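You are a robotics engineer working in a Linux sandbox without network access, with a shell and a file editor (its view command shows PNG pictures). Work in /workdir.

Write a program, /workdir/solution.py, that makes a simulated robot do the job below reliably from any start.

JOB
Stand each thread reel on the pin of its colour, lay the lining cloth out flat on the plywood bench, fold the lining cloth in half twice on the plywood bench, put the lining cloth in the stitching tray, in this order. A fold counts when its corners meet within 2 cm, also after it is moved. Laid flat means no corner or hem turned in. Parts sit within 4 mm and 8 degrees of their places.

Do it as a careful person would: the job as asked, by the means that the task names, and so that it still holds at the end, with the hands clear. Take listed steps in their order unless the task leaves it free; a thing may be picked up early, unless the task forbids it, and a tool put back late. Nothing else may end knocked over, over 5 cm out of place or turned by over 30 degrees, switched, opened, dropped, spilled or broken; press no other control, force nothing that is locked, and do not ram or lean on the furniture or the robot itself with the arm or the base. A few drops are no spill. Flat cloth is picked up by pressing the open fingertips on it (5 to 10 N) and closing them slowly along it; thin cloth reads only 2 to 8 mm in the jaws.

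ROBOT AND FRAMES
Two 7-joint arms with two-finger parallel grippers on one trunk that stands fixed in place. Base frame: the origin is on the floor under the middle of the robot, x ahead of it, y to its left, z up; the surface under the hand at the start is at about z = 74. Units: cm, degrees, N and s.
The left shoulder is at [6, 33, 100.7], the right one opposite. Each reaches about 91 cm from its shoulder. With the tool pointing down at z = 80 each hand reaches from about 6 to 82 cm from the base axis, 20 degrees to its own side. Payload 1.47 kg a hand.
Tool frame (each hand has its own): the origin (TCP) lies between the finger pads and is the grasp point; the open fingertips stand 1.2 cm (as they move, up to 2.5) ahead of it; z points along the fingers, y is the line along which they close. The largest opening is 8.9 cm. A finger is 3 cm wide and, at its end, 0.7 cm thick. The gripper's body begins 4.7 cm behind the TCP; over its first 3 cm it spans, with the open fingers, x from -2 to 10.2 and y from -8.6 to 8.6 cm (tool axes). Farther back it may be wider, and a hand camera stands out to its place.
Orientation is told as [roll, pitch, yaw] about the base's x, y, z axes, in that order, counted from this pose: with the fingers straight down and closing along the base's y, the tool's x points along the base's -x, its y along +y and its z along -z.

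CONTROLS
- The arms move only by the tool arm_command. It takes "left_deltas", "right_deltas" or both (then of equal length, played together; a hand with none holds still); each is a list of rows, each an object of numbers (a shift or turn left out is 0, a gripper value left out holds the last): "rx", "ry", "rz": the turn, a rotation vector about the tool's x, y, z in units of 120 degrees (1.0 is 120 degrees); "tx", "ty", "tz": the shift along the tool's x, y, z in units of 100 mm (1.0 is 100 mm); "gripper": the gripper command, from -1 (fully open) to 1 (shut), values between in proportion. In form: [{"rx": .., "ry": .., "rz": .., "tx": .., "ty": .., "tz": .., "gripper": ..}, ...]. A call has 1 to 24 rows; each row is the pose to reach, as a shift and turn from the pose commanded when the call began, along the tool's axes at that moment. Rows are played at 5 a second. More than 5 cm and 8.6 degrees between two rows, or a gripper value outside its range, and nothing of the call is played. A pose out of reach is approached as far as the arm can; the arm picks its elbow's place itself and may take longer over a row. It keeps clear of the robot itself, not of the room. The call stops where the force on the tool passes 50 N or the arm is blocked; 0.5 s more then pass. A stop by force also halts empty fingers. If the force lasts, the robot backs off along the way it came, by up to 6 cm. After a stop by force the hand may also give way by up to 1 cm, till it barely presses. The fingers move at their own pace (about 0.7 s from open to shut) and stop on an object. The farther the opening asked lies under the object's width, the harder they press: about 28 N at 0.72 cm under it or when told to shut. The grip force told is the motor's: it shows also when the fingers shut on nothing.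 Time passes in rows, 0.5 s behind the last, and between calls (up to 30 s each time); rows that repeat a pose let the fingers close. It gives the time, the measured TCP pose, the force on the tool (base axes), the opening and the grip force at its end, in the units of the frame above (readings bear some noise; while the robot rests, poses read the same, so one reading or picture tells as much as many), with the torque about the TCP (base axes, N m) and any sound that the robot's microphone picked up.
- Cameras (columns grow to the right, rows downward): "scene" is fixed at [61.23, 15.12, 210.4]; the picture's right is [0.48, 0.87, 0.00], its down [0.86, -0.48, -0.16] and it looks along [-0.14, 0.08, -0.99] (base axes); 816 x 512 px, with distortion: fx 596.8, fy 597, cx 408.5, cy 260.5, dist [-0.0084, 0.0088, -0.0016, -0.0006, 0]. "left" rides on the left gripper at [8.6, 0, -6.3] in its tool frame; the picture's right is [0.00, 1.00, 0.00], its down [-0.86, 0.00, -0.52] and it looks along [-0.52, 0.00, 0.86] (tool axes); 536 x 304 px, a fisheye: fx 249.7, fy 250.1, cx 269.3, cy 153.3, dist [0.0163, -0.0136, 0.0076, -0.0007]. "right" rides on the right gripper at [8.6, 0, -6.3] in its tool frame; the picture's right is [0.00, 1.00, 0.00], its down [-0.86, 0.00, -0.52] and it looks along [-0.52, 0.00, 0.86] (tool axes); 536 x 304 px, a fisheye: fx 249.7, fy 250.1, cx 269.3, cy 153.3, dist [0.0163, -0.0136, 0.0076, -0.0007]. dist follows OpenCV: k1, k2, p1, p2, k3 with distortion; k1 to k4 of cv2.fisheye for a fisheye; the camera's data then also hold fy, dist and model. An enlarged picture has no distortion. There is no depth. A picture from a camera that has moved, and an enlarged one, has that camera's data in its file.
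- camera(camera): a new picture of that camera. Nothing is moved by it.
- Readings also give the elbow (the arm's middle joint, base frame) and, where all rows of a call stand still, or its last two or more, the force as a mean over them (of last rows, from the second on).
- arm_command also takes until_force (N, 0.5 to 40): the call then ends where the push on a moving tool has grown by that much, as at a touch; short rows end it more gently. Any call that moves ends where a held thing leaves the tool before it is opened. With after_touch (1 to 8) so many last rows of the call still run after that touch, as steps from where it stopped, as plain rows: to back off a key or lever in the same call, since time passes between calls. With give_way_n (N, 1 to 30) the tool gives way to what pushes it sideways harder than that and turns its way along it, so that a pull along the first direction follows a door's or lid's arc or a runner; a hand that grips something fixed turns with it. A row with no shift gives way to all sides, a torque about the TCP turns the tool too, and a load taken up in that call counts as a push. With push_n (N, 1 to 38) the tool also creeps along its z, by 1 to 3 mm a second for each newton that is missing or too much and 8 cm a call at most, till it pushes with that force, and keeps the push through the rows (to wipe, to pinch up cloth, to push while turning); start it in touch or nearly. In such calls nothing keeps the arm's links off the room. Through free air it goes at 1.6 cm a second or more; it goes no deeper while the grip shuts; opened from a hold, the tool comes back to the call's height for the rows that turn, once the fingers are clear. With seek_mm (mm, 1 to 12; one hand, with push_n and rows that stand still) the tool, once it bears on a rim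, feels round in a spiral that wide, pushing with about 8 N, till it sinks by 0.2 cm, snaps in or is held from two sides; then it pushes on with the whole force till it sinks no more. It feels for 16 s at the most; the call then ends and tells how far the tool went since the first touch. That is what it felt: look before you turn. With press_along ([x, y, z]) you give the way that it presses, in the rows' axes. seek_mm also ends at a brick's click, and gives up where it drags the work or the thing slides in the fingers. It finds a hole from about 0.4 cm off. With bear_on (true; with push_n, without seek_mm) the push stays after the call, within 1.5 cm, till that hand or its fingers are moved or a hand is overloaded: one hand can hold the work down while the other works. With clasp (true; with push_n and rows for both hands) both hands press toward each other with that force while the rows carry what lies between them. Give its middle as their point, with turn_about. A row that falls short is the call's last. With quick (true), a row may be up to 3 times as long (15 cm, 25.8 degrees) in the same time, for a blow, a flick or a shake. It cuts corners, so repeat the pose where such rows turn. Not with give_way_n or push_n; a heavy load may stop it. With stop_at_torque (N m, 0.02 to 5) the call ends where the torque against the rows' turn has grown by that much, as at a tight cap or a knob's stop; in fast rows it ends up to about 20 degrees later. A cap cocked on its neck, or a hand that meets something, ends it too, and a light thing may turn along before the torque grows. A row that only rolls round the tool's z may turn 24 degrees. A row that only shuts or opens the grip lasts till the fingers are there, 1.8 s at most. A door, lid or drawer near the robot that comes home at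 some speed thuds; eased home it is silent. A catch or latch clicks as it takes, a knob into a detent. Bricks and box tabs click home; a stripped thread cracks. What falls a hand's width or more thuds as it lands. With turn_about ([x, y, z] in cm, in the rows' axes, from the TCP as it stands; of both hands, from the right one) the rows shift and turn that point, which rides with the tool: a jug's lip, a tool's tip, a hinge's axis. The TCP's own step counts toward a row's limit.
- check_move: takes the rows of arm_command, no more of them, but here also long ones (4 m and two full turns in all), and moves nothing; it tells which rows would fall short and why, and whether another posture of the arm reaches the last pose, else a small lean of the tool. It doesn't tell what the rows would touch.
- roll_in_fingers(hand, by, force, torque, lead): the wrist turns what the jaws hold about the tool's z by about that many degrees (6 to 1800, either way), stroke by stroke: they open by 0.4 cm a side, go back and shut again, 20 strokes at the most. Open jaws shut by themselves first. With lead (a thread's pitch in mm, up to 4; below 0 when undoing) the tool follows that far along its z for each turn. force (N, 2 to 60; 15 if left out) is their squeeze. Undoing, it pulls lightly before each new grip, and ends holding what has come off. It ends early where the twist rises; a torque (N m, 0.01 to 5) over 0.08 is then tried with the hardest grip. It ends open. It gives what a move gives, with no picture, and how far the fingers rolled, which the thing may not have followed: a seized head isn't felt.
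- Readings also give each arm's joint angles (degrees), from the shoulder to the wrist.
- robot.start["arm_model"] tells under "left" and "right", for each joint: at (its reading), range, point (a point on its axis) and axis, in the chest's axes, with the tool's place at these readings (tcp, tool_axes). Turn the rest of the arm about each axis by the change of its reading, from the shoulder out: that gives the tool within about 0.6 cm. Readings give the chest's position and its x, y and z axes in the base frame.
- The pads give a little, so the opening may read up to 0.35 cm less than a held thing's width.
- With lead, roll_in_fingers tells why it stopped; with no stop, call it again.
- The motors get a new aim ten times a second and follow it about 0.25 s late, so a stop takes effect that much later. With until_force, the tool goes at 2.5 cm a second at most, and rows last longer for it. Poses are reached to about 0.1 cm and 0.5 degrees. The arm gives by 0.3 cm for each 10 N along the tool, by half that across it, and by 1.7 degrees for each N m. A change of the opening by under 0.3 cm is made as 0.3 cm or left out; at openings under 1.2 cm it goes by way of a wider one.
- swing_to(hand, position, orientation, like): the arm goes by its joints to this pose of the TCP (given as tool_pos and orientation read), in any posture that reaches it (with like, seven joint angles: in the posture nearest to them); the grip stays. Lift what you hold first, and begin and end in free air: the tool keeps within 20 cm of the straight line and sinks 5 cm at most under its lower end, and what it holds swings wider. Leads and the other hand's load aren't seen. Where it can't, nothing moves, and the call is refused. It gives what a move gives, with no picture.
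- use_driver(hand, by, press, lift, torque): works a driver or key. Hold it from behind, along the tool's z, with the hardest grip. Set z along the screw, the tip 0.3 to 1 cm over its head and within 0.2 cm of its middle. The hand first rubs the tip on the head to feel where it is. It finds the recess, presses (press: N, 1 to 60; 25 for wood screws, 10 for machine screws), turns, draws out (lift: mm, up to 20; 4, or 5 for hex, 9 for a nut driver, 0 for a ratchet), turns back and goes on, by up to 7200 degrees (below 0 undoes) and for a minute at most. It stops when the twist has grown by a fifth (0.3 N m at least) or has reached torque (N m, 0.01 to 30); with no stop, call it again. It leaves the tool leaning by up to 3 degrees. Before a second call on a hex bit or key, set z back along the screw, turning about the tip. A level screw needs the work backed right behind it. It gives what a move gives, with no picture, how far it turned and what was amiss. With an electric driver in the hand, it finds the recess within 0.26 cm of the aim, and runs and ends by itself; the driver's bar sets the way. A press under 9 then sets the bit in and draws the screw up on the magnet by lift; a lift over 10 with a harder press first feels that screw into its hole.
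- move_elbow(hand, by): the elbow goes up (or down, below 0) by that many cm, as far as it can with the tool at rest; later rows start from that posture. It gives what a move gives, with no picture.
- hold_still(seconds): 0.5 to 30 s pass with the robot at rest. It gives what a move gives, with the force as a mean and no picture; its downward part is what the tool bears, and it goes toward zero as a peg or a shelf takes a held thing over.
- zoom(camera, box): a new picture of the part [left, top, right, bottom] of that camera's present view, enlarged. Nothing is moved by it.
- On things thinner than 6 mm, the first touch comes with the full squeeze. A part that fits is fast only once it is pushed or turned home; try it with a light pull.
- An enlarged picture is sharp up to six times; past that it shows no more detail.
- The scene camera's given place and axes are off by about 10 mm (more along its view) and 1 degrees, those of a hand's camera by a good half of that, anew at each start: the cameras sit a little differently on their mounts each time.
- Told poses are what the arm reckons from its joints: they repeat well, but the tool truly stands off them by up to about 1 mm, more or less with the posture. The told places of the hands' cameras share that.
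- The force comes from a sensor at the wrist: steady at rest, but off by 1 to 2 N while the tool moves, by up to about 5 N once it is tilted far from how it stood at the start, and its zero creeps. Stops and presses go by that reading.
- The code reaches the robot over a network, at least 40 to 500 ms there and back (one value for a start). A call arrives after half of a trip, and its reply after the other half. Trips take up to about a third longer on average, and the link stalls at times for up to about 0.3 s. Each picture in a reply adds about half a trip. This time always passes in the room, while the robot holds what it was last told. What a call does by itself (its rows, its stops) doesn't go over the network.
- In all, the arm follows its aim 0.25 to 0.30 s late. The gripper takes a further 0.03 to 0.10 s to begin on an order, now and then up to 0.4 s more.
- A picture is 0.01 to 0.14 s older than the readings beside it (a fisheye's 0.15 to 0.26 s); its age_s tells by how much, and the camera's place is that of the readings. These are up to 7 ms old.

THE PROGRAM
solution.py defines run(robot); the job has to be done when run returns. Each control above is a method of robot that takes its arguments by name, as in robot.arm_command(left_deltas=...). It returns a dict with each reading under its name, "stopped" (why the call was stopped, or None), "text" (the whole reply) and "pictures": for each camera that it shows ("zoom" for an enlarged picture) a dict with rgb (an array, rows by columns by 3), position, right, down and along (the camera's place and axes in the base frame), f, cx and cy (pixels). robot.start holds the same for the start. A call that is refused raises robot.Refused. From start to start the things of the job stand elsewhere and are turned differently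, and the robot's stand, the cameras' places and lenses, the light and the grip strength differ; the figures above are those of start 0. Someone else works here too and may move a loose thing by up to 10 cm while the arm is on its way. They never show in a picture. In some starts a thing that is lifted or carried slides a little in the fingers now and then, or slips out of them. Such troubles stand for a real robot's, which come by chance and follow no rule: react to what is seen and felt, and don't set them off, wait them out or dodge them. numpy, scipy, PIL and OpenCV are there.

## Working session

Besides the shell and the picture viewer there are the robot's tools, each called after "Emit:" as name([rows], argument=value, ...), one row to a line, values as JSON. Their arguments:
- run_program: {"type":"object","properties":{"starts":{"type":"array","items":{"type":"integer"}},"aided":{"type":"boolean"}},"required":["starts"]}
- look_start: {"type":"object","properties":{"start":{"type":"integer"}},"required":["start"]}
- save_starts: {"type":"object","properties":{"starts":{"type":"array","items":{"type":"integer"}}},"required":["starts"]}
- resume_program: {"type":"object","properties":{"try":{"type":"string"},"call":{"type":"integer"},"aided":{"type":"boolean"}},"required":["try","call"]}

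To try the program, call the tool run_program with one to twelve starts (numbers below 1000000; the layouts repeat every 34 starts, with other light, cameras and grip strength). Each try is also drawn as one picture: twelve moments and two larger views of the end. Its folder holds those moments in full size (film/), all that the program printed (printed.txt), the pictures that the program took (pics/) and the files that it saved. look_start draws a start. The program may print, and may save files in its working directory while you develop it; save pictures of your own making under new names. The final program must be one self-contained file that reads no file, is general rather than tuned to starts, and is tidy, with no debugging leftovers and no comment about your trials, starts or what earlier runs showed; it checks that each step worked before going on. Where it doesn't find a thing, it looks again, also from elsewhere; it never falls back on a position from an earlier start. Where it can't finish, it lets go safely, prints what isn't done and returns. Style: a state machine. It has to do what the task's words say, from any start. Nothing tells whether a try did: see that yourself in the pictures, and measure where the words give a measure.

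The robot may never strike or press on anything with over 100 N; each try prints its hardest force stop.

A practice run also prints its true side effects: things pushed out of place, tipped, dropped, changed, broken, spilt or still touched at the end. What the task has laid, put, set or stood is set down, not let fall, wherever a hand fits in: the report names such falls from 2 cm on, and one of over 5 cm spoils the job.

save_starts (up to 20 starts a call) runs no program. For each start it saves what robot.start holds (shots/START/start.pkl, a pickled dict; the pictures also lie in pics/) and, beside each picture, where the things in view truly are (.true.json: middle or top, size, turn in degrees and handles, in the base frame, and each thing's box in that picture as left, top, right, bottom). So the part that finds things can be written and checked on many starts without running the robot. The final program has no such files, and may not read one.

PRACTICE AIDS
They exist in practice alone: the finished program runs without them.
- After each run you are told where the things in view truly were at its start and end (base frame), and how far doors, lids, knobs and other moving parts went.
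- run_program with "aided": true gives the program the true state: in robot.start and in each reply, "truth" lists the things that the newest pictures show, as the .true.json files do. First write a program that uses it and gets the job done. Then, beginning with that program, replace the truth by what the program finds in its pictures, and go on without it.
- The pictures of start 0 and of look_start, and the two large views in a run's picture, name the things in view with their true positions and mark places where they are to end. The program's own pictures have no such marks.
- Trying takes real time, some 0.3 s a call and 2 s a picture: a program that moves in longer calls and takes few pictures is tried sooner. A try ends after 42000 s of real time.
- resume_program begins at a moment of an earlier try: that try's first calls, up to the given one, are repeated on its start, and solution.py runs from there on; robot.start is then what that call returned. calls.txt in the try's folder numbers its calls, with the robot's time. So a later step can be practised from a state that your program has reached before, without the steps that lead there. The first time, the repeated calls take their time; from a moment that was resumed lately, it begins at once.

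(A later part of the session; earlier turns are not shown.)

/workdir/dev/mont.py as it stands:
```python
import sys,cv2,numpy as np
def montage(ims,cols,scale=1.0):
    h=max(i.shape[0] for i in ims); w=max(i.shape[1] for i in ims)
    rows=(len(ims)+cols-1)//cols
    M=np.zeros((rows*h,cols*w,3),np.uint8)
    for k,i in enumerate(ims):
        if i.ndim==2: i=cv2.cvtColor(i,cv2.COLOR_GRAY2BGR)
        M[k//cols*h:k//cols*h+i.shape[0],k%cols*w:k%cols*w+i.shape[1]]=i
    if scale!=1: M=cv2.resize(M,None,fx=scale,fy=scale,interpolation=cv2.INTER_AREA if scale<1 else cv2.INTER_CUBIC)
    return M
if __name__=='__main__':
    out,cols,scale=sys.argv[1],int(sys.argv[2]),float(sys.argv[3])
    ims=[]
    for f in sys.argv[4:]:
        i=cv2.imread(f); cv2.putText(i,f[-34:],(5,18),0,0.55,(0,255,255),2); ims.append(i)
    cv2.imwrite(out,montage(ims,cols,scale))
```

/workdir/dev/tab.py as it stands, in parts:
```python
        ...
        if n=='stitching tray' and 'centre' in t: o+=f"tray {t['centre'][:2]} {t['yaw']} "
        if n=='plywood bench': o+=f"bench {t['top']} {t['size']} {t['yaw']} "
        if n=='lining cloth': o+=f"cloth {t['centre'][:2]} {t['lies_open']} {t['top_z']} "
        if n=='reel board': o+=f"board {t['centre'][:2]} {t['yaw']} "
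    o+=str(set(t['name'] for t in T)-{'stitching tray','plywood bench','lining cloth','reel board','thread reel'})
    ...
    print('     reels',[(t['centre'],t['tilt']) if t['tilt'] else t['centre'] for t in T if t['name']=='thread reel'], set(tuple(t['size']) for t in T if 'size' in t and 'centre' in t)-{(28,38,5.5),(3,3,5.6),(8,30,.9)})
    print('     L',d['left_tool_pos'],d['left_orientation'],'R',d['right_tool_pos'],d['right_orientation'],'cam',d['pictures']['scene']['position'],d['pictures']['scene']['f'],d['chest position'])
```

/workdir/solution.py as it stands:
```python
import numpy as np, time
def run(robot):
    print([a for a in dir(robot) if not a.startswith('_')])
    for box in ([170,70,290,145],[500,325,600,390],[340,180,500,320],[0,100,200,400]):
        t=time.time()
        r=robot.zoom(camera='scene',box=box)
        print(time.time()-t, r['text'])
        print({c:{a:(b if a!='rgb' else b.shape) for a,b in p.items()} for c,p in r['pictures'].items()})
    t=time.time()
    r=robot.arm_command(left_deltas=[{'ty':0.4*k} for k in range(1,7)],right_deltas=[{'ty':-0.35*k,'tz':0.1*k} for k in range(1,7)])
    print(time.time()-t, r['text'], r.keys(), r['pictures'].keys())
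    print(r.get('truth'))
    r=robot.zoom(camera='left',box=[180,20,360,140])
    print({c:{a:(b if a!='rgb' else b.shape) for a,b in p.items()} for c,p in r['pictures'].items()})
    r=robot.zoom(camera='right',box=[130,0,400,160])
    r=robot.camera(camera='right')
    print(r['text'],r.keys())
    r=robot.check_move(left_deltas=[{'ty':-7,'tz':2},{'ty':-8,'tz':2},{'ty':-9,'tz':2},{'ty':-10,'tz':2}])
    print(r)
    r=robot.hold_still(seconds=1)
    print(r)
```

```bash
cd /workdir && ls -R runs/003_start1 | head -60; cut -c1-700 runs/003_start1/printed.txt | grep -v -E "^(left_|right_|chest)" | head -40; cat runs/003_start1/calls.txt | cut -c1-200; python3 dev/mont.py tmp/a.png 3 0.8 runs/003_start1/pics/*zoom*.png
```

```text
runs/003_start1:
calls.txt
film
film.png
pics
printed.txt
solution.py

runs/003_start1/film:
00_0s.png
01_0s.png
02_0s.png
03_5s.png
04_5s.png
05_5s.png
06_5s.png
07_5s.png
08_5s.png
09_5s.png
10_5s.png
11_5s.png

runs/003_start1/pics:
000_left.json
000_left.png
000_right.json
000_right.png
000_scene.json
000_scene.png
001_zoom.json
001_zoom.png
002_zoom.json
002_zoom.png
003_zoom.json
003_zoom.png
004_zoom.json
004_zoom.png
006_zoom.json
006_zoom.png
007_zoom.json
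007_zoom.png
008_right.json
008_right.png
['Refused', 'start']
1.246424674987793 6.80 times; it has an f, cx and cy of its own
{'zoom': {'position': array([ 68.79,  26.46, 206.03]), 'right': array([-0.6389,  0.7693,  0.    ]), 'down': array([ 0.7475,  0.6207, -0.2367]), 'along': array([-0.1821, -0.1512, -0.9716]), 'f': 4635.4, 'cx': 1621.4, 'cy': 1293.7, 'age_s': 0.069, 'rgb': (510, 816, 3)}}
1.297940731048584 7.81 times; it has an f, cx and cy of its own
{'zoom': {'position': array([ 68.79,  26.46, 206.03]), 'right': array([-0.6389,  0.7693,  0.    ]), 'down': array([ 0.7475,  0.6207, -0.2367]), 'along': array([-0.1821, -0.1512, -0.9716]), 'f': 5324.6, 'cx': -699.2, 'cy': -504.4, 'age_s': 0.08, 'rgb': (510, 816, 3)}}
1.4631989002227783 3.64 times; it has an f, cx and cy of its own
{'zoom': {'position': array([ 68.79,  26.46, 206.03]), 'right': array([-0.6389,  0.7693,  0.    ]), 'down': array([ 0.7475,  0.6207, -0.2367]), 'along': array([-0.1821, -0.1512, -0.9716]), 'f': 2484.2, 'cx': 365.9, 'cy': 293.0, 'age_s': 0.09, 'rgb': (510, 816, 3)}}
1.4942424297332764 1.70 times; it has an f, cx and cy of its own
{'zoom': {'position': array([ 68.79,  26.46, 206.03]), 'right': array([-0.6389,  0.7693,  0.    ]), 'down': array([ 0.7475,  0.6207, -0.2367]), 'along': array([-0.1821, -0.1512, -0.9716]), 'f': 1157.0, 'cx': 707.4, 'cy': 272.0, 'age_s': 0.11, 'rgb': (510, 816, 3)}}
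6.132325887680054 time_s: 2.9
left joints allow a turn about the tool's z of: [50.0, -360.0]
right joints allow a turn about the tool's z of: [360.0, -40.0]
[{'name': 'stitching tray', 'centre': [49.8, -31.4, 76.7], 'size': [28.0, 38.0, 5.5], 'yaw': 142.0, 'tilt': 0, 'foot_top_z': [74.0, 79.5]}, {'name': 'thread reel', 'centre': [60.0, 44.4, 76.8], 'size': [3.0, 3.0, 5.6], 'yaw': 102.0, 'tilt': 0, 'foot_top_z': [74.0, 79.6]}, {'name': 'thread reel', 'centre': [37.0, 21.7, 76.8], 'size': [3.0, 3.0, 5.6], 'yaw': 14.0, 'tilt': 0, 'foot_top_z': [74.0, 79.6]}, {'name': 'thread reel', 'centre': [39.5, 40.7, 77.7], 'size': [3.0, 3.0, 5.6], 'yaw': -90.0, 'tilt': 0, 'foot_top_z': [74.9, 80.5]}, {'name': 'thread reel', 'centre': [45.7, 40.7, 77.7], 'size': [3.0, 3.0, 5.6], 'yaw': -90.0, 'tilt': 0, 'foot_top_z': [74.9, 80.5]}, {'name': 'thread reel', 'cent
{'zoom': {'position': array([ 34.74,  40.14, 112.64]), 'right': array([-7.e-04,  1.e+00, -7.e-04]), 'down': array([8.553e-01, 8.000e-04, 5.182e-01]), 'along': array([ 5.182e-01, -3.000e-04, -8.553e-01]), 'f': 641.8, 'cx': 265.5, 'cy': 483.1, 'age_s': 0.173, 'rgb': (536, 536, 3)}}
taken dict_keys(['stopped', 'text', 'taken', 'truth', 'pictures'])
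{'stopped': None, 'text': 'left hand would fall short: row 1, 2, 3, 4 (row 1: the arm is stretched; short by 1.8 cm and 0.0 degrees; no clear posture reaches the last pose from here)', 'left hand would fall short': 'row 1, 2, 3, 4 (row 1: the arm is stretched; short by 1.8 cm and 0.0 degrees; no clear posture reaches the last pose from here)', 'truth': [{'name': 'stitching tray', 'centre': [49.8, -31.4, 76.7], 'size': [28.0, 38.0, 5.5], 'yaw': 142.0, 'tilt': 0, 'foot_top_z': [74.0, 79.5]}, {'name': 'thread reel', 'centre': [60.0, 44.4, 76.8], 'size': [3.0, 3.0, 5.6], 'yaw': 102.0, 'tilt': 0, 'foot_top_z': [74.0, 79.6]}, {'name': 'thread reel', 'centre': [37.0, 21.7, 76.8], 'size': [3.0, 3.0,
{'stopped': None, 'text': 'time_s: 5.2\nleft_tool_pos: [43.38, 40.2, 106.37]\nleft_orientation: [0.0, -0.1, 0.0]\nleft_ft_force: [-0.1, -0.3, 0.1]\nleft_mean force: [-0.11, -0.26, 0.04]\nleft_wrist_torque: [0.03, -0.01, -0.01]\nleft_width: 8.88\nleft_finger_force: 0.0\nleft_joint angles: [38.8, -26.5, -39.6, 119.8, -16.7, 81.5, -175.2]\nleft_elbow: [0.7, 41.51, 128.7]\nright_tool_pos: [42.07, -40.14, 95.9]\nright_orientation: [0.0, 0.1, -0.1]\nright_ft_force: [0.0, 0.0, 0.3]\nright_mean force: [-0.02, 0.1, 0.37]\nright_wrist_torque: [0.0, -0.01, 0.0]\nright_width: 8.88\nright_finger_force: 0.1\nright_joint angles: [62.5, -45.5, -60.4, 134.6, -39.7, 76.1, -157.1]\nright_elbow: [1.22, -52.0, 1
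1 0.1 s zoom
2 0.3 s zoom
3 0.5 s zoom
4 0.8 s zoom
5 2.9 s arm_command
6 3.0 s zoom
7 3.2 s zoom
8 3.4 s camera
9 3.6 s check_move
10 5.2 s hold_still
```

View /workdir/tmp/a.png

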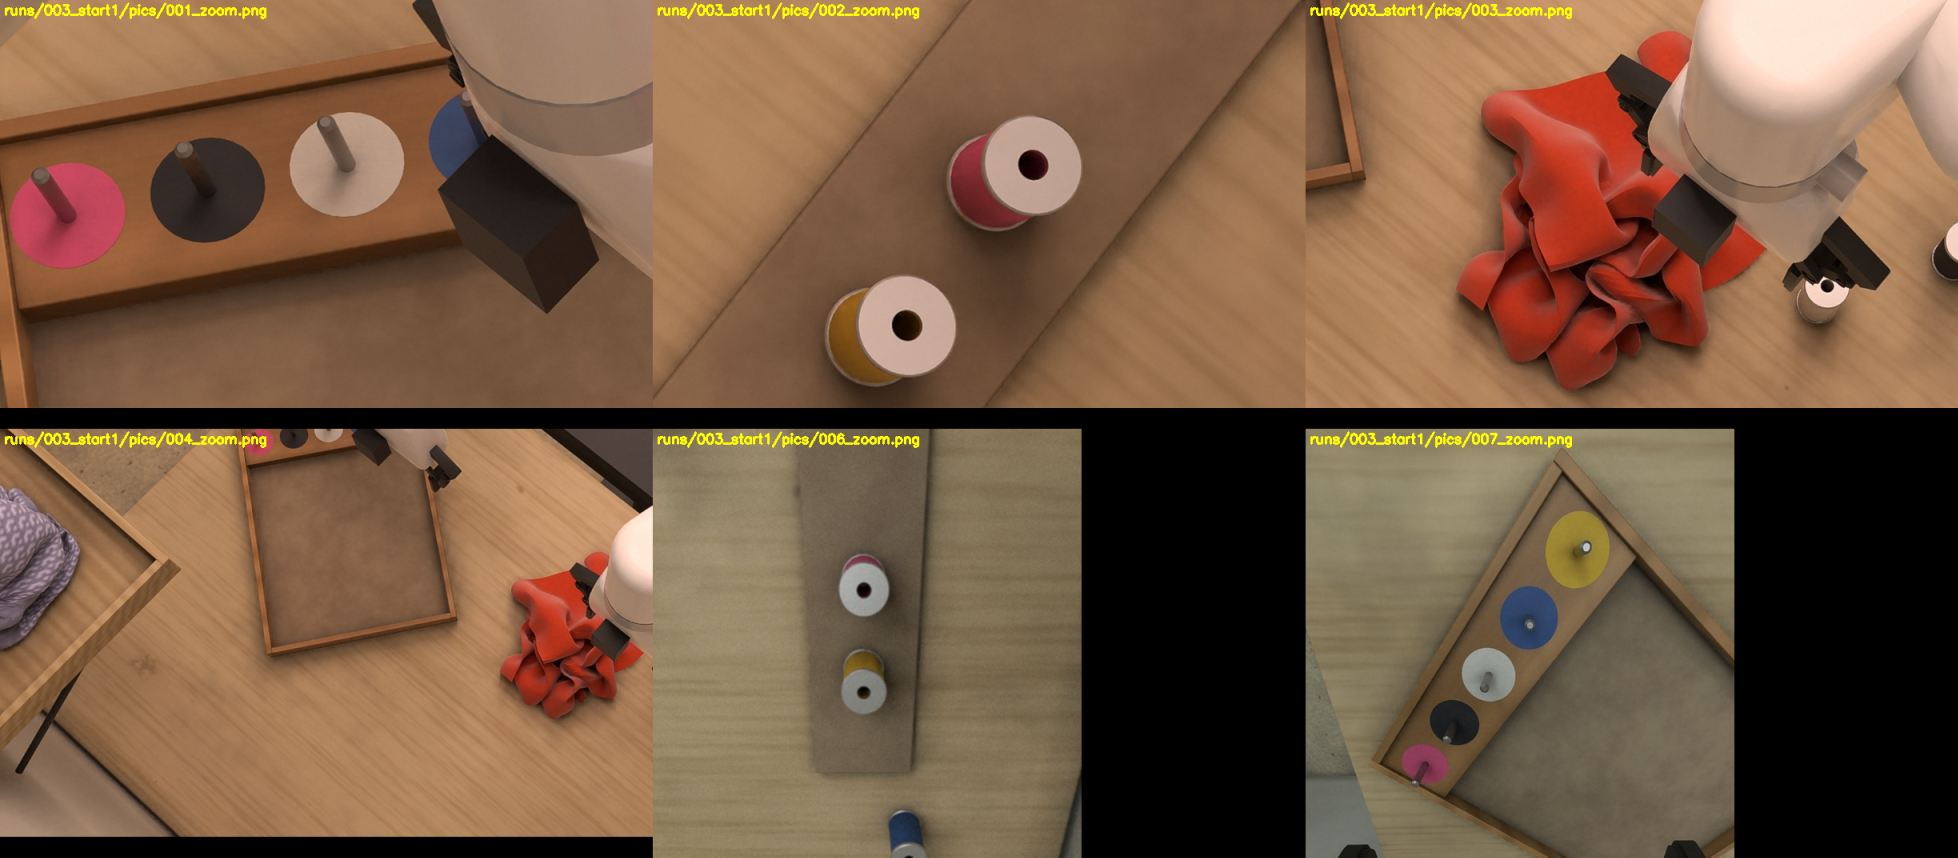

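```bash
cd /workdir && cat > dev/common.py <<'E'
import json,pickle,numpy as np,cv2
def load(s):
    d=pickle.load(open(f'/workdir/shots/{s}/start.pkl','rb'))
    T=json.load(open(f'/workdir/shots/{s}/pics/000_scene.true.json'))['things']
    return d,T
def thing(T,n,key=None): return [t for t in T if t['name']==n and (key is None or key in t)]
def proj(p,P):
    P=np.asarray(P,float); sh=P.shape[:-1]
    c=(P.reshape(-1,3)-np.array(p['position']))@np.array([p['right'],p['down'],p['along']]).T
    m=p.get('model')
    if m=='fisheye':
        r=np.hypot(c[:,0],c[:,1])+1e-9; th=np.arctan2(r,c[:,2]); k=p['dist']
        td=th*(1+k[0]*th**2+k[1]*th**4+k[2]*th**6+k[3]*th**8); x=c[:,0]/r*td;y=c[:,1]/r*td
    else:
        x=c[:,0]/c[:,2];y=c[:,1]/c[:,2]
        if m:
            k1,k2,p1,p2,k3=p['dist'];r2=x*x+y*y;g=1+k1*r2+k2*r2**2+k3*r2**3
            x,y=x*g+2*p1*x*y+p2*(r2+2*x*x),y*g+p1*(r2+2*y*y)+2*p2*x*y
    return np.stack([x*p['f']+p['cx'],y*p.get('fy',p['f'])+p['cy']],-1).reshape(*sh,2)
def ortho(p,x0,x1,y0,y1,z,res):
    X,Y=np.meshgrid(np.arange(x1,x0,-res),np.arange(y1,y0,-res),indexing='ij')
    uv=proj(p,np.stack([X,Y,np.full_like(X,z)],-1)).astype(np.float32)
    return cv2.remap(np.ascontiguousarray(p['rgb'][...,::-1]),uv[...,0],uv[...,1],cv2.INTER_LINEAR)
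def loadpic(f):
    p=json.load(open(f[:-4]+'.json')); p['rgb']=cv2.imread(f)[...,::-1].copy()
    for k in('position','right','down','along'): p[k]=np.array(p[k])
    return p
E
cat > dev/room.py <<'E'
from common import *
from mont import montage
for s in range(34):
    d,T=load(s); t=thing(T,'stitching tray','centre')[0]; a=np.radians(t['yaw']);b=thing(T,'plywood bench')[0]['top']
    ex=np.array([np.cos(a),np.sin(a)]);ey=np.array([-ex[1],ex[0]]);c=np.array(t['centre'][:2])
    pins=np.array([c+14.5*ey+k*5.2*ex for k in range(-2,3)])
    cs=np.array([c+i*14*ex+j*19*ey for i in(-1,1) for j in(-1,1)])
    bo=thing(T,'reel board')[0]
    print(s,'pinR',np.hypot(*(pins-[6,-33]).T).round(0)[[0,4]],'pinL',np.hypot(*(pins-[6,33]).T).round(0)[[0,4]],'tray leftmost',cs[cs[:,1].argmax()].round(0),'gap',round(bo['centre'][1]-4-cs[:,1].max()),'comp',(c-3.5*ey).round(0),'dL',np.hypot(*(c-3.5*ey-[6,33])).round(0))
ims=[]
for z in (74,100,110,120,125,130):
    acc=0;n=0
    for s in range(40):
        d,T=load(s);b=thing(T,'plywood bench')[0]['top']
        o=ortho(d['pictures']['scene'],b[0]-70.01,b[0]+60,b[1]-90.01,b[1]+90,z,0.3).astype(float)
        acc=acc+o;n=n+(o.sum(2,keepdims=True)>0)
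    im=(acc/np.maximum(n,1)).astype(np.uint8);cv2.putText(im,str(z),(5,20),0,0.7,(0,255,255),2);ims.append(im)
cv2.imwrite('/workdir/tmp/a.png',montage(ims,3))
E
python3 dev/room.py
```

```text
0 pinR [68. 47.] pinL [75. 67.] tray leftmost [57. 24.] gap 40 comp [52.  4.] dL 54.0
1 pinR [46. 27.] pinL [93. 74.] tray leftmost [50. -8.] gap 45 comp [ 52. -29.] dL 77.0
2 pinR [74. 59.] pinL [105. 102.] tray leftmost [ 65. -11.] gap 41 comp [ 61. -31.] dL 85.0
3 pinR [38. 58.] pinL [63. 70.] tray leftmost [62. -6.] gap 41 comp [ 58. -32.] dL 83.0
4 pinR [80. 74.] pinL [86. 96.] tray leftmost [49. -2.] gap 43 comp [ 63. -17.] dL 76.0
5 pinR [46. 64.] pinL [73. 74.] tray leftmost [65. -5.] gap 41 comp [ 71. -31.] dL 91.0
6 pinR [50. 33.] pinL [94. 88.] tray leftmost [ 53. -15.] gap 52 comp [ 41. -32.] dL 74.0
7 pinR [61. 59.] pinL [82. 96.] tray leftmost [ 33. -16.] gap 44 comp [ 47. -32.] dL 77.0
8 pinR [72. 62.] pinL [ 97. 102.] tray leftmost [ 52. -10.] gap 42 comp [ 57. -31.] dL 81.0
9 pinR [42. 33.] pinL [92. 71.] tray leftmost [ 70. -17.] gap 48 comp [ 59. -35.] dL 86.0
10 pinR [61. 65.] pinL [75. 93.] tray leftmost [ 67. -10.] gap 49 comp [ 50. -30.] dL 77.0
11 pinR [64. 48.] pinL [93. 91.] tray leftmost [54. -4.] gap 43 comp [ 51. -25.] dL 74.0
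12 pinR [75. 55.] pinL [110.  94.] tray leftmost [ 62. -10.] gap 45 comp [ 73. -28.] dL 91.0
13 pinR [67. 66.] pinL [78. 93.] tray leftmost [74. -8.] gap 48 comp [ 53. -24.] dL 74.0
14 pinR [84. 69.] pinL [102. 101.] tray leftmost [67. -0.] gap 40 comp [ 69. -21.] dL 83.0
15 pinR [60. 61.] pinL [80. 96.] tray leftmost [ 69. -18.] gap 45 comp [ 47. -33.] dL 78.0
16 pinR [36. 53.] pinL [74. 68.] tray leftmost [54. -9.] gap 42 comp [ 63. -34.] dL 88.0
17 pinR [58. 39.] pinL [96. 89.] tray leftmost [ 61. -11.] gap 43 comp [ 50. -29.] dL 76.0
18 pinR [39. 51.] pinL [79. 70.] tray leftmost [ 52. -11.] gap 40 comp [ 66. -34.] dL 90.0
19 pinR [65. 48.] pinL [96. 91.] tray leftmost [62. -5.] gap 48 comp [ 55. -25.] dL 76.0
20 pinR [65. 60.] pinL [87. 98.] tray leftmost [ 39. -13.] gap 48 comp [ 50. -30.] dL 77.0
21 pinR [63. 71.] pinL [70. 90.] tray leftmost [64. -1.] gap 43 comp [ 56. -27.] dL 78.0
22 pinR [59. 66.] pinL [80. 99.] tray leftmost [ 67. -18.] gap 47 comp [ 51. -39.] dL 84.0
23 pinR [50. 29.] pinL [99. 84.] tray leftmost [ 43. -15.] gap 40 comp [ 49. -35.] dL 80.0
24 pinR [70. 75.] pinL [ 84. 101.] tray leftmost [ 77. -10.] gap 42 comp [ 61. -31.] dL 84.0
25 pinR [72. 71.] pinL [ 97. 109.] tray leftmost [ 45. -23.] gap 54 comp [ 58. -39.] dL 89.0
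26 pinR [58. 70.] pinL [66. 87.] tray leftmost [58. -2.] gap 44 comp [ 55. -28.] dL 79.0
27 pinR [34. 39.] pinL [76. 59.] tray leftmost [ 36. -11.] gap 44 comp [ 58. -26.] dL 78.0
28 pinR [38. 49.] pinL [75. 62.] tray leftmost [46. -6.] gap 46 comp [ 64. -25.] dL 82.0
29 pinR [53. 66.] pinL [68. 88.] tray leftmost [56. -7.] gap 42 comp [ 52. -34.] dL 81.0
30 pinR [57. 37.] pinL [91. 77.] tray leftmost [42. -1.] gap 43 comp [ 55. -18.] dL 71.0
31 pinR [42. 34.] pinL [91. 71.] tray leftmost [ 71. -18.] gap 46 comp [ 59. -35.] dL 87.0
32 pinR [50. 67.] pinL [46. 62.] tray leftmost [65. 10.] gap 40 comp [ 53. -14.] dL 67.0
33 pinR [71. 65.] pinL [86. 96.] tray leftmost [44. -6.] gap 49 comp [ 56. -23.] dL 75.0
```

View /workdir/tmp/a.png

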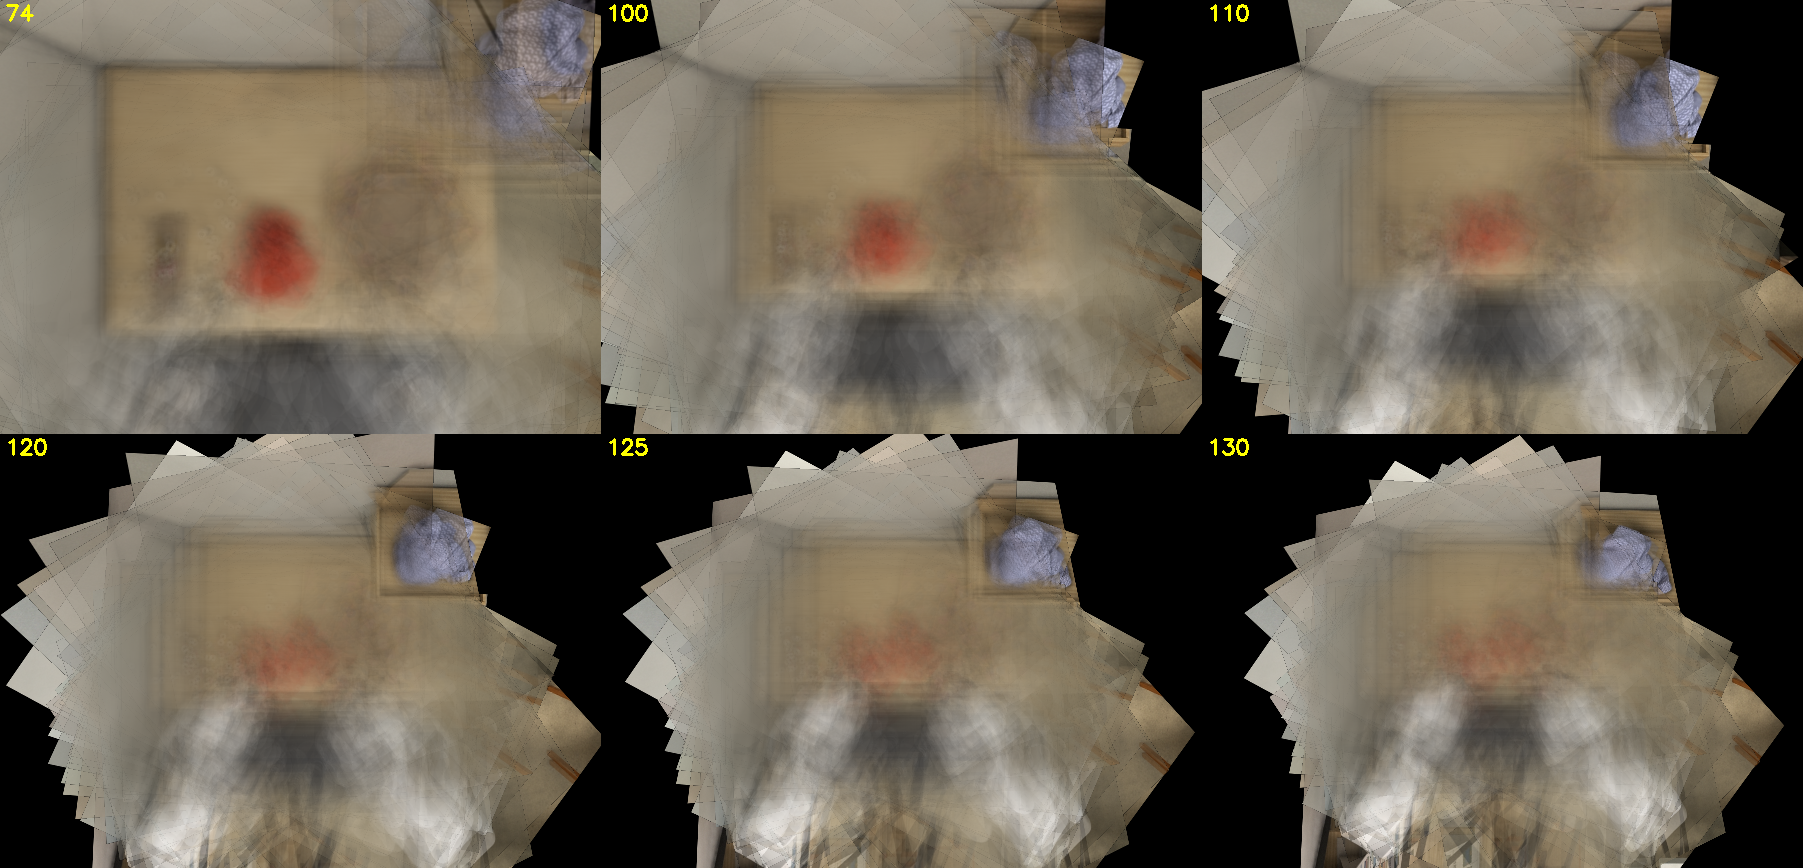

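```bash
cd /workdir && mkdir -p src exp && cat > src/a_head.py <<'E'
import itertools
import math
from dataclasses import dataclass, replace

import cv2
import numpy as np
from scipy import ndimage
from scipy.optimize import least_squares
from scipy.spatial.transform import Rotation

HANDS = ("left", "right")
SIDE = {"left": 1.0, "right": -1.0}
OTHER = {"left": "right", "right": "left"}
UP = np.array([0.0, 0.0, 1.0])
MAX_OPENING = 8.9


def unit(v):
    v = np.asarray(v, float)
    return v / np.maximum(np.linalg.norm(v, axis=-1, keepdims=True), 1e-9)


def length(v):
    return np.linalg.norm(np.asarray(v, float), axis=-1)


def wrap(angle):
    return (angle + 180.0) % 360.0 - 180.0


def bearing(v):
    return math.degrees(math.atan2(v[1], v[0]))


def way(angle):
    return np.array([math.cos(math.radians(angle)), math.sin(math.radians(angle))])


def across(v):
    return np.array([-v[1], v[0]])


def at(xy, z):
    """Points of the plan, put at a height."""
    xy = np.asarray(xy, float)[..., :2]
    return np.concatenate([xy, np.broadcast_to(np.asarray(z, float)[..., None], xy.shape[:-1] + (1,))], -1)
E
cat > src/b_motion.py <<'E'


# ---------------------------------------------------------------- motion

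@dataclass(frozen=True)
class Pose:
    """A tool pose. heading: the bearing of the camera's side with the fingers down.
    lean: the way in which the fingers are then tipped, as long as the angle in degrees."""
    pos: np.ndarray
    heading: float
    lean: tuple = (0.0, 0.0)

    @property
    def axes(self):
        c, s = way(self.heading)
        upright = np.array([[c, s, 0.0], [s, -c, 0.0], [0.0, 0.0, -1.0]])
        tip = Rotation.from_rotvec([self.lean[1], -self.lean[0], 0.0], degrees=True)
        return tip.as_matrix() @ upright

    @staticmethod
    def tilted(pos, heading, tilt=0.0):
        return Pose(np.asarray(pos, float), heading, tuple(tilt * way(heading)))

    @staticmethod
    def from_axes(pos, axes):
        lean = unit(axes[:2, 2]) * math.degrees(math.acos(np.clip(-axes[2, 2], -1, 1)))
        tip = Rotation.from_rotvec([lean[1], -lean[0], 0.0], degrees=True)
        return Pose(np.asarray(pos, float), bearing(tip.inv().apply(axes[:, 0])), tuple(lean))

    def to(self, pos):
        return replace(self, pos=np.asarray(pos, float))

    def shifted(self, by):
        by = np.asarray(by, float)
        return self.to(self.pos + (by if len(by) == 3 else at(by, 0.0)))

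    def raised(self, by):
        return self.shifted(by * UP)

    def at_height(self, z):
        return self.to(at(self.pos, z))

    def backed(self, by):
        return self.shifted(-by * self.axes[:, 2])

    def blend(self, other, t):
        lean = np.array(self.lean) * (1 - t) + np.array(other.lean) * t
        return Pose(self.pos * (1 - t) + other.pos * t,
                    self.heading * (1 - t) + other.heading * t, tuple(lean))


class Body:
    """The two arms: their readings, and moves between poses in the base frame."""

    def __init__(self, robot):
        self.robot = robot
        self.readings = dict(robot.start)
        chest = np.array(robot.start["chest position"])
        self.shoulder = {h: chest + [6.0, 33.0 * SIDE[h], 0.0] for h in HANDS}
        self.asked_opening = {h: (self.opening(h) if self.opening(h) > 1 else 0.0) for h in HANDS}

    def call(self, control, **arguments):
        reply = getattr(self.robot, control)(**arguments)
        self.readings.update(reply)
        return reply

    def opening(self, hand):
        return self.readings[hand + "_width"]

    def force(self, hand):
        return np.array(self.readings[hand + "_ft_force"])

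    def joints(self, hand):
        return np.array(self.readings[hand + "_joint angles"])

    def outward(self, hand, pos):
        return bearing(np.asarray(pos)[:2] - self.shoulder[hand][:2])

    def pose(self, hand):
        """The measured pose; its heading is unwound as the wrist joint is."""
        turn = Rotation.from_euler("xyz", self.readings[hand + "_orientation"], degrees=True)
        pose = Pose.from_axes(self.readings[hand + "_tool_pos"], turn.as_matrix() @ np.diag([-1.0, 1.0, -1.0]))
        near = self.outward(hand, pose.pos) + SIDE[hand] * self.joints(hand)[6]
        return replace(pose, heading=near + wrap(pose.heading - near))

    def unwound(self, hand, pose):
        near = self.outward(hand, pose.pos)
        return replace(pose, heading=near + wrap(pose.heading - near))

    def play(self, tracks, **options):
        """Plays lists of (pose, opening), a list for each hand. Returns the last reply."""
        count = len(next(iter(tracks.values())))
        for first in range(0, count, 24):
            rows = {h + "_deltas": self.rows(h, t[first:first + 24]) for h, t in tracks.items()}
            reply = self.call("arm_command", **rows, **options)
            if reply["stopped"]:
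                break
        return reply

    def rows(self, hand, track):
        now = self.pose(hand)
        back = now.axes.T
        rows = []
        for pose, opening in track:
            shift = back @ (pose.pos - now.pos) / 10.0
            turn = Rotation.from_matrix(back @ pose.axes).as_rotvec(degrees=True) / 120.0
            row = dict(zip(("tx", "ty", "tz", "rx", "ry", "rz"), map(float, (*shift, *turn))))
            if opening is not None:
                row["gripper"] = float(np.clip(1.0 - 2.0 * opening / MAX_OPENING, -1.0, 1.0))
                self.asked_opening[hand] = opening
            rows.append(row)
        return rows

    def move(self, *legs, speed=22.0, **options):
        """Goes through legs. A leg maps hands to poses and may hold "speed" (cm/s),
        "open" (hands to openings) and "wait" (seconds at its end)."""
        hands = [h for h in HANDS if any(h in leg or h in leg.get("open", {}) for leg in legs)]
        last = {h: self.pose(h) for h in hands}
        tracks = {h: [] for h in hands}
        for leg in legs:
            goal = {h: self.unwound(h, leg[h]) if h in leg else last[h] for h in hands}
            step = leg.get("speed", speed) / 5.0
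            turn_step = 22.0 if options.get("quick") else 8.0
            count = max(max(length(goal[h].pos - last[h].pos) / step,
                            (abs(goal[h].heading - last[h].heading)
                             + length(np.subtract(goal[h].lean, last[h].lean))) / turn_step) for h in hands)
            count = max(1, math.ceil(count))
            shares = [k / count for k in range(1, count + 1)] + [1.0] * round(5 * leg.get("wait", 0))
            for h in hands:
                tracks[h] += [(last[h].blend(goal[h], t), leg.get("open", {}).get(h)) for t in shares]
            last = goal
        return self.play(tracks, **options)
E
cat > exp/dbg.py <<'E'

import time as _time
_t0=_time.time()
def rep(b,tag='',text=False):
    r=b.readings
    s=f"[{r['time_s']:.1f}s real {_time.time()-_t0:.0f}] {tag} stop={r['stopped']}"
    for h in HANDS:
        p=b.pose(h); s+=f" | {h[0]} {p.pos.round(2).tolist()} h{p.heading:.0f} l{np.round(p.lean).tolist()} w{b.opening(h)} F{b.force(h).tolist()} g{r[h+'_finger_force']}"
    print(s)
    ex=[l for l in r['text'].split('\n') if not l.startswith(('left_','right_','chest','time_s','left joints','right joints'))]
    if ex: print('    ',ex)
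    c=cloth_truth(b)
    if c: print('     cloth',c['own_corners'],c['lies_open'],c['top_z'])
def cloth_truth(b):
    c=[t for t in b.readings.get('truth',[]) if t['name']=='lining cloth']
    return c[0] if c else None
E
cat > exp/e1.py <<'E'
def run(robot):
    print('wall',_time.time())
    b=Body(robot); rep(b,'start')
    c=cloth_truth(b); oc=np.array(c['own_corners']); cen=np.array(c['centre'])
    k=3
    d=unit((cen-oc[k])[:2]); p=oc[k][:2]+2.0*d
    hd=bearing(d)
    if abs(wrap(hd-b.outward('left',p)))>90: hd+=180
    G=Pose.tilted(at(p,82),hd)
    b.move({'left':G.at_height(100),'right':Pose.tilted([40,-30,110],60,40),'open':{'left':4}},quick=True); rep(b,'turned'); print(b.joints('left'),b.joints('right'))
    b.move({'left':G.at_height(86)}); rep(b)
    robot.camera(camera='left')
    b.move({'left':G.at_height(77.5)}); rep(b)
    b.move({'left':G.at_height(75)},speed=2,until_force=4); rep(b,'touch')
    robot.camera(camera='left')
    P=b.pose('left')
    b.play({'left':[(P,o) for o in np.linspace(3.6,0,10)]+[(P,0)]*2},push_n=7); rep(b,'pinch')
    robot.zoom(camera='left',box=[170,104,370,304])
    b.move({'left':G.at_height(85)},speed=12); rep(b,'lift')
    robot.zoom(camera='left',box=[170,104,370,304])
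    for z in (110,125,135,145):
        b.move({'left':Pose.tilted([48,14,z],G.heading,0 if z<130 else 45)}); rep(b,'lift')
        b.call('camera',camera='scene'); rep(b)
    b.move({'right':Pose.tilted([40,-28,110],80,59)}); rep(b)
    robot.camera(camera='right')
    b.move({'right':Pose.tilted([40,-25,110],80,110)}); rep(b)
    robot.camera(camera='right')
    robot.zoom(camera='right',box=[116,0,420,304])
    b.move({'left':Pose.tilted([72,14,138],-15,70),'right':Pose.tilted([30,-40,110],60,40)},{'left':Pose.tilted([28,14,80],-40,0)}); rep(b,'laid')
    b.move({'open':{'left':5},'wait':.6},{'left':Pose.tilted([28,14,95],-40,0)},{'left':Pose.tilted([30,30,115],-20,31)}); rep(b)
    b.call('camera',camera='scene'); rep(b)
    robot.camera(camera='left')
    print('wall',_time.time())
E
cat src/a_head.py src/b_motion.py exp/dbg.py exp/e1.py > solution.py
```

```text
(no output)
```

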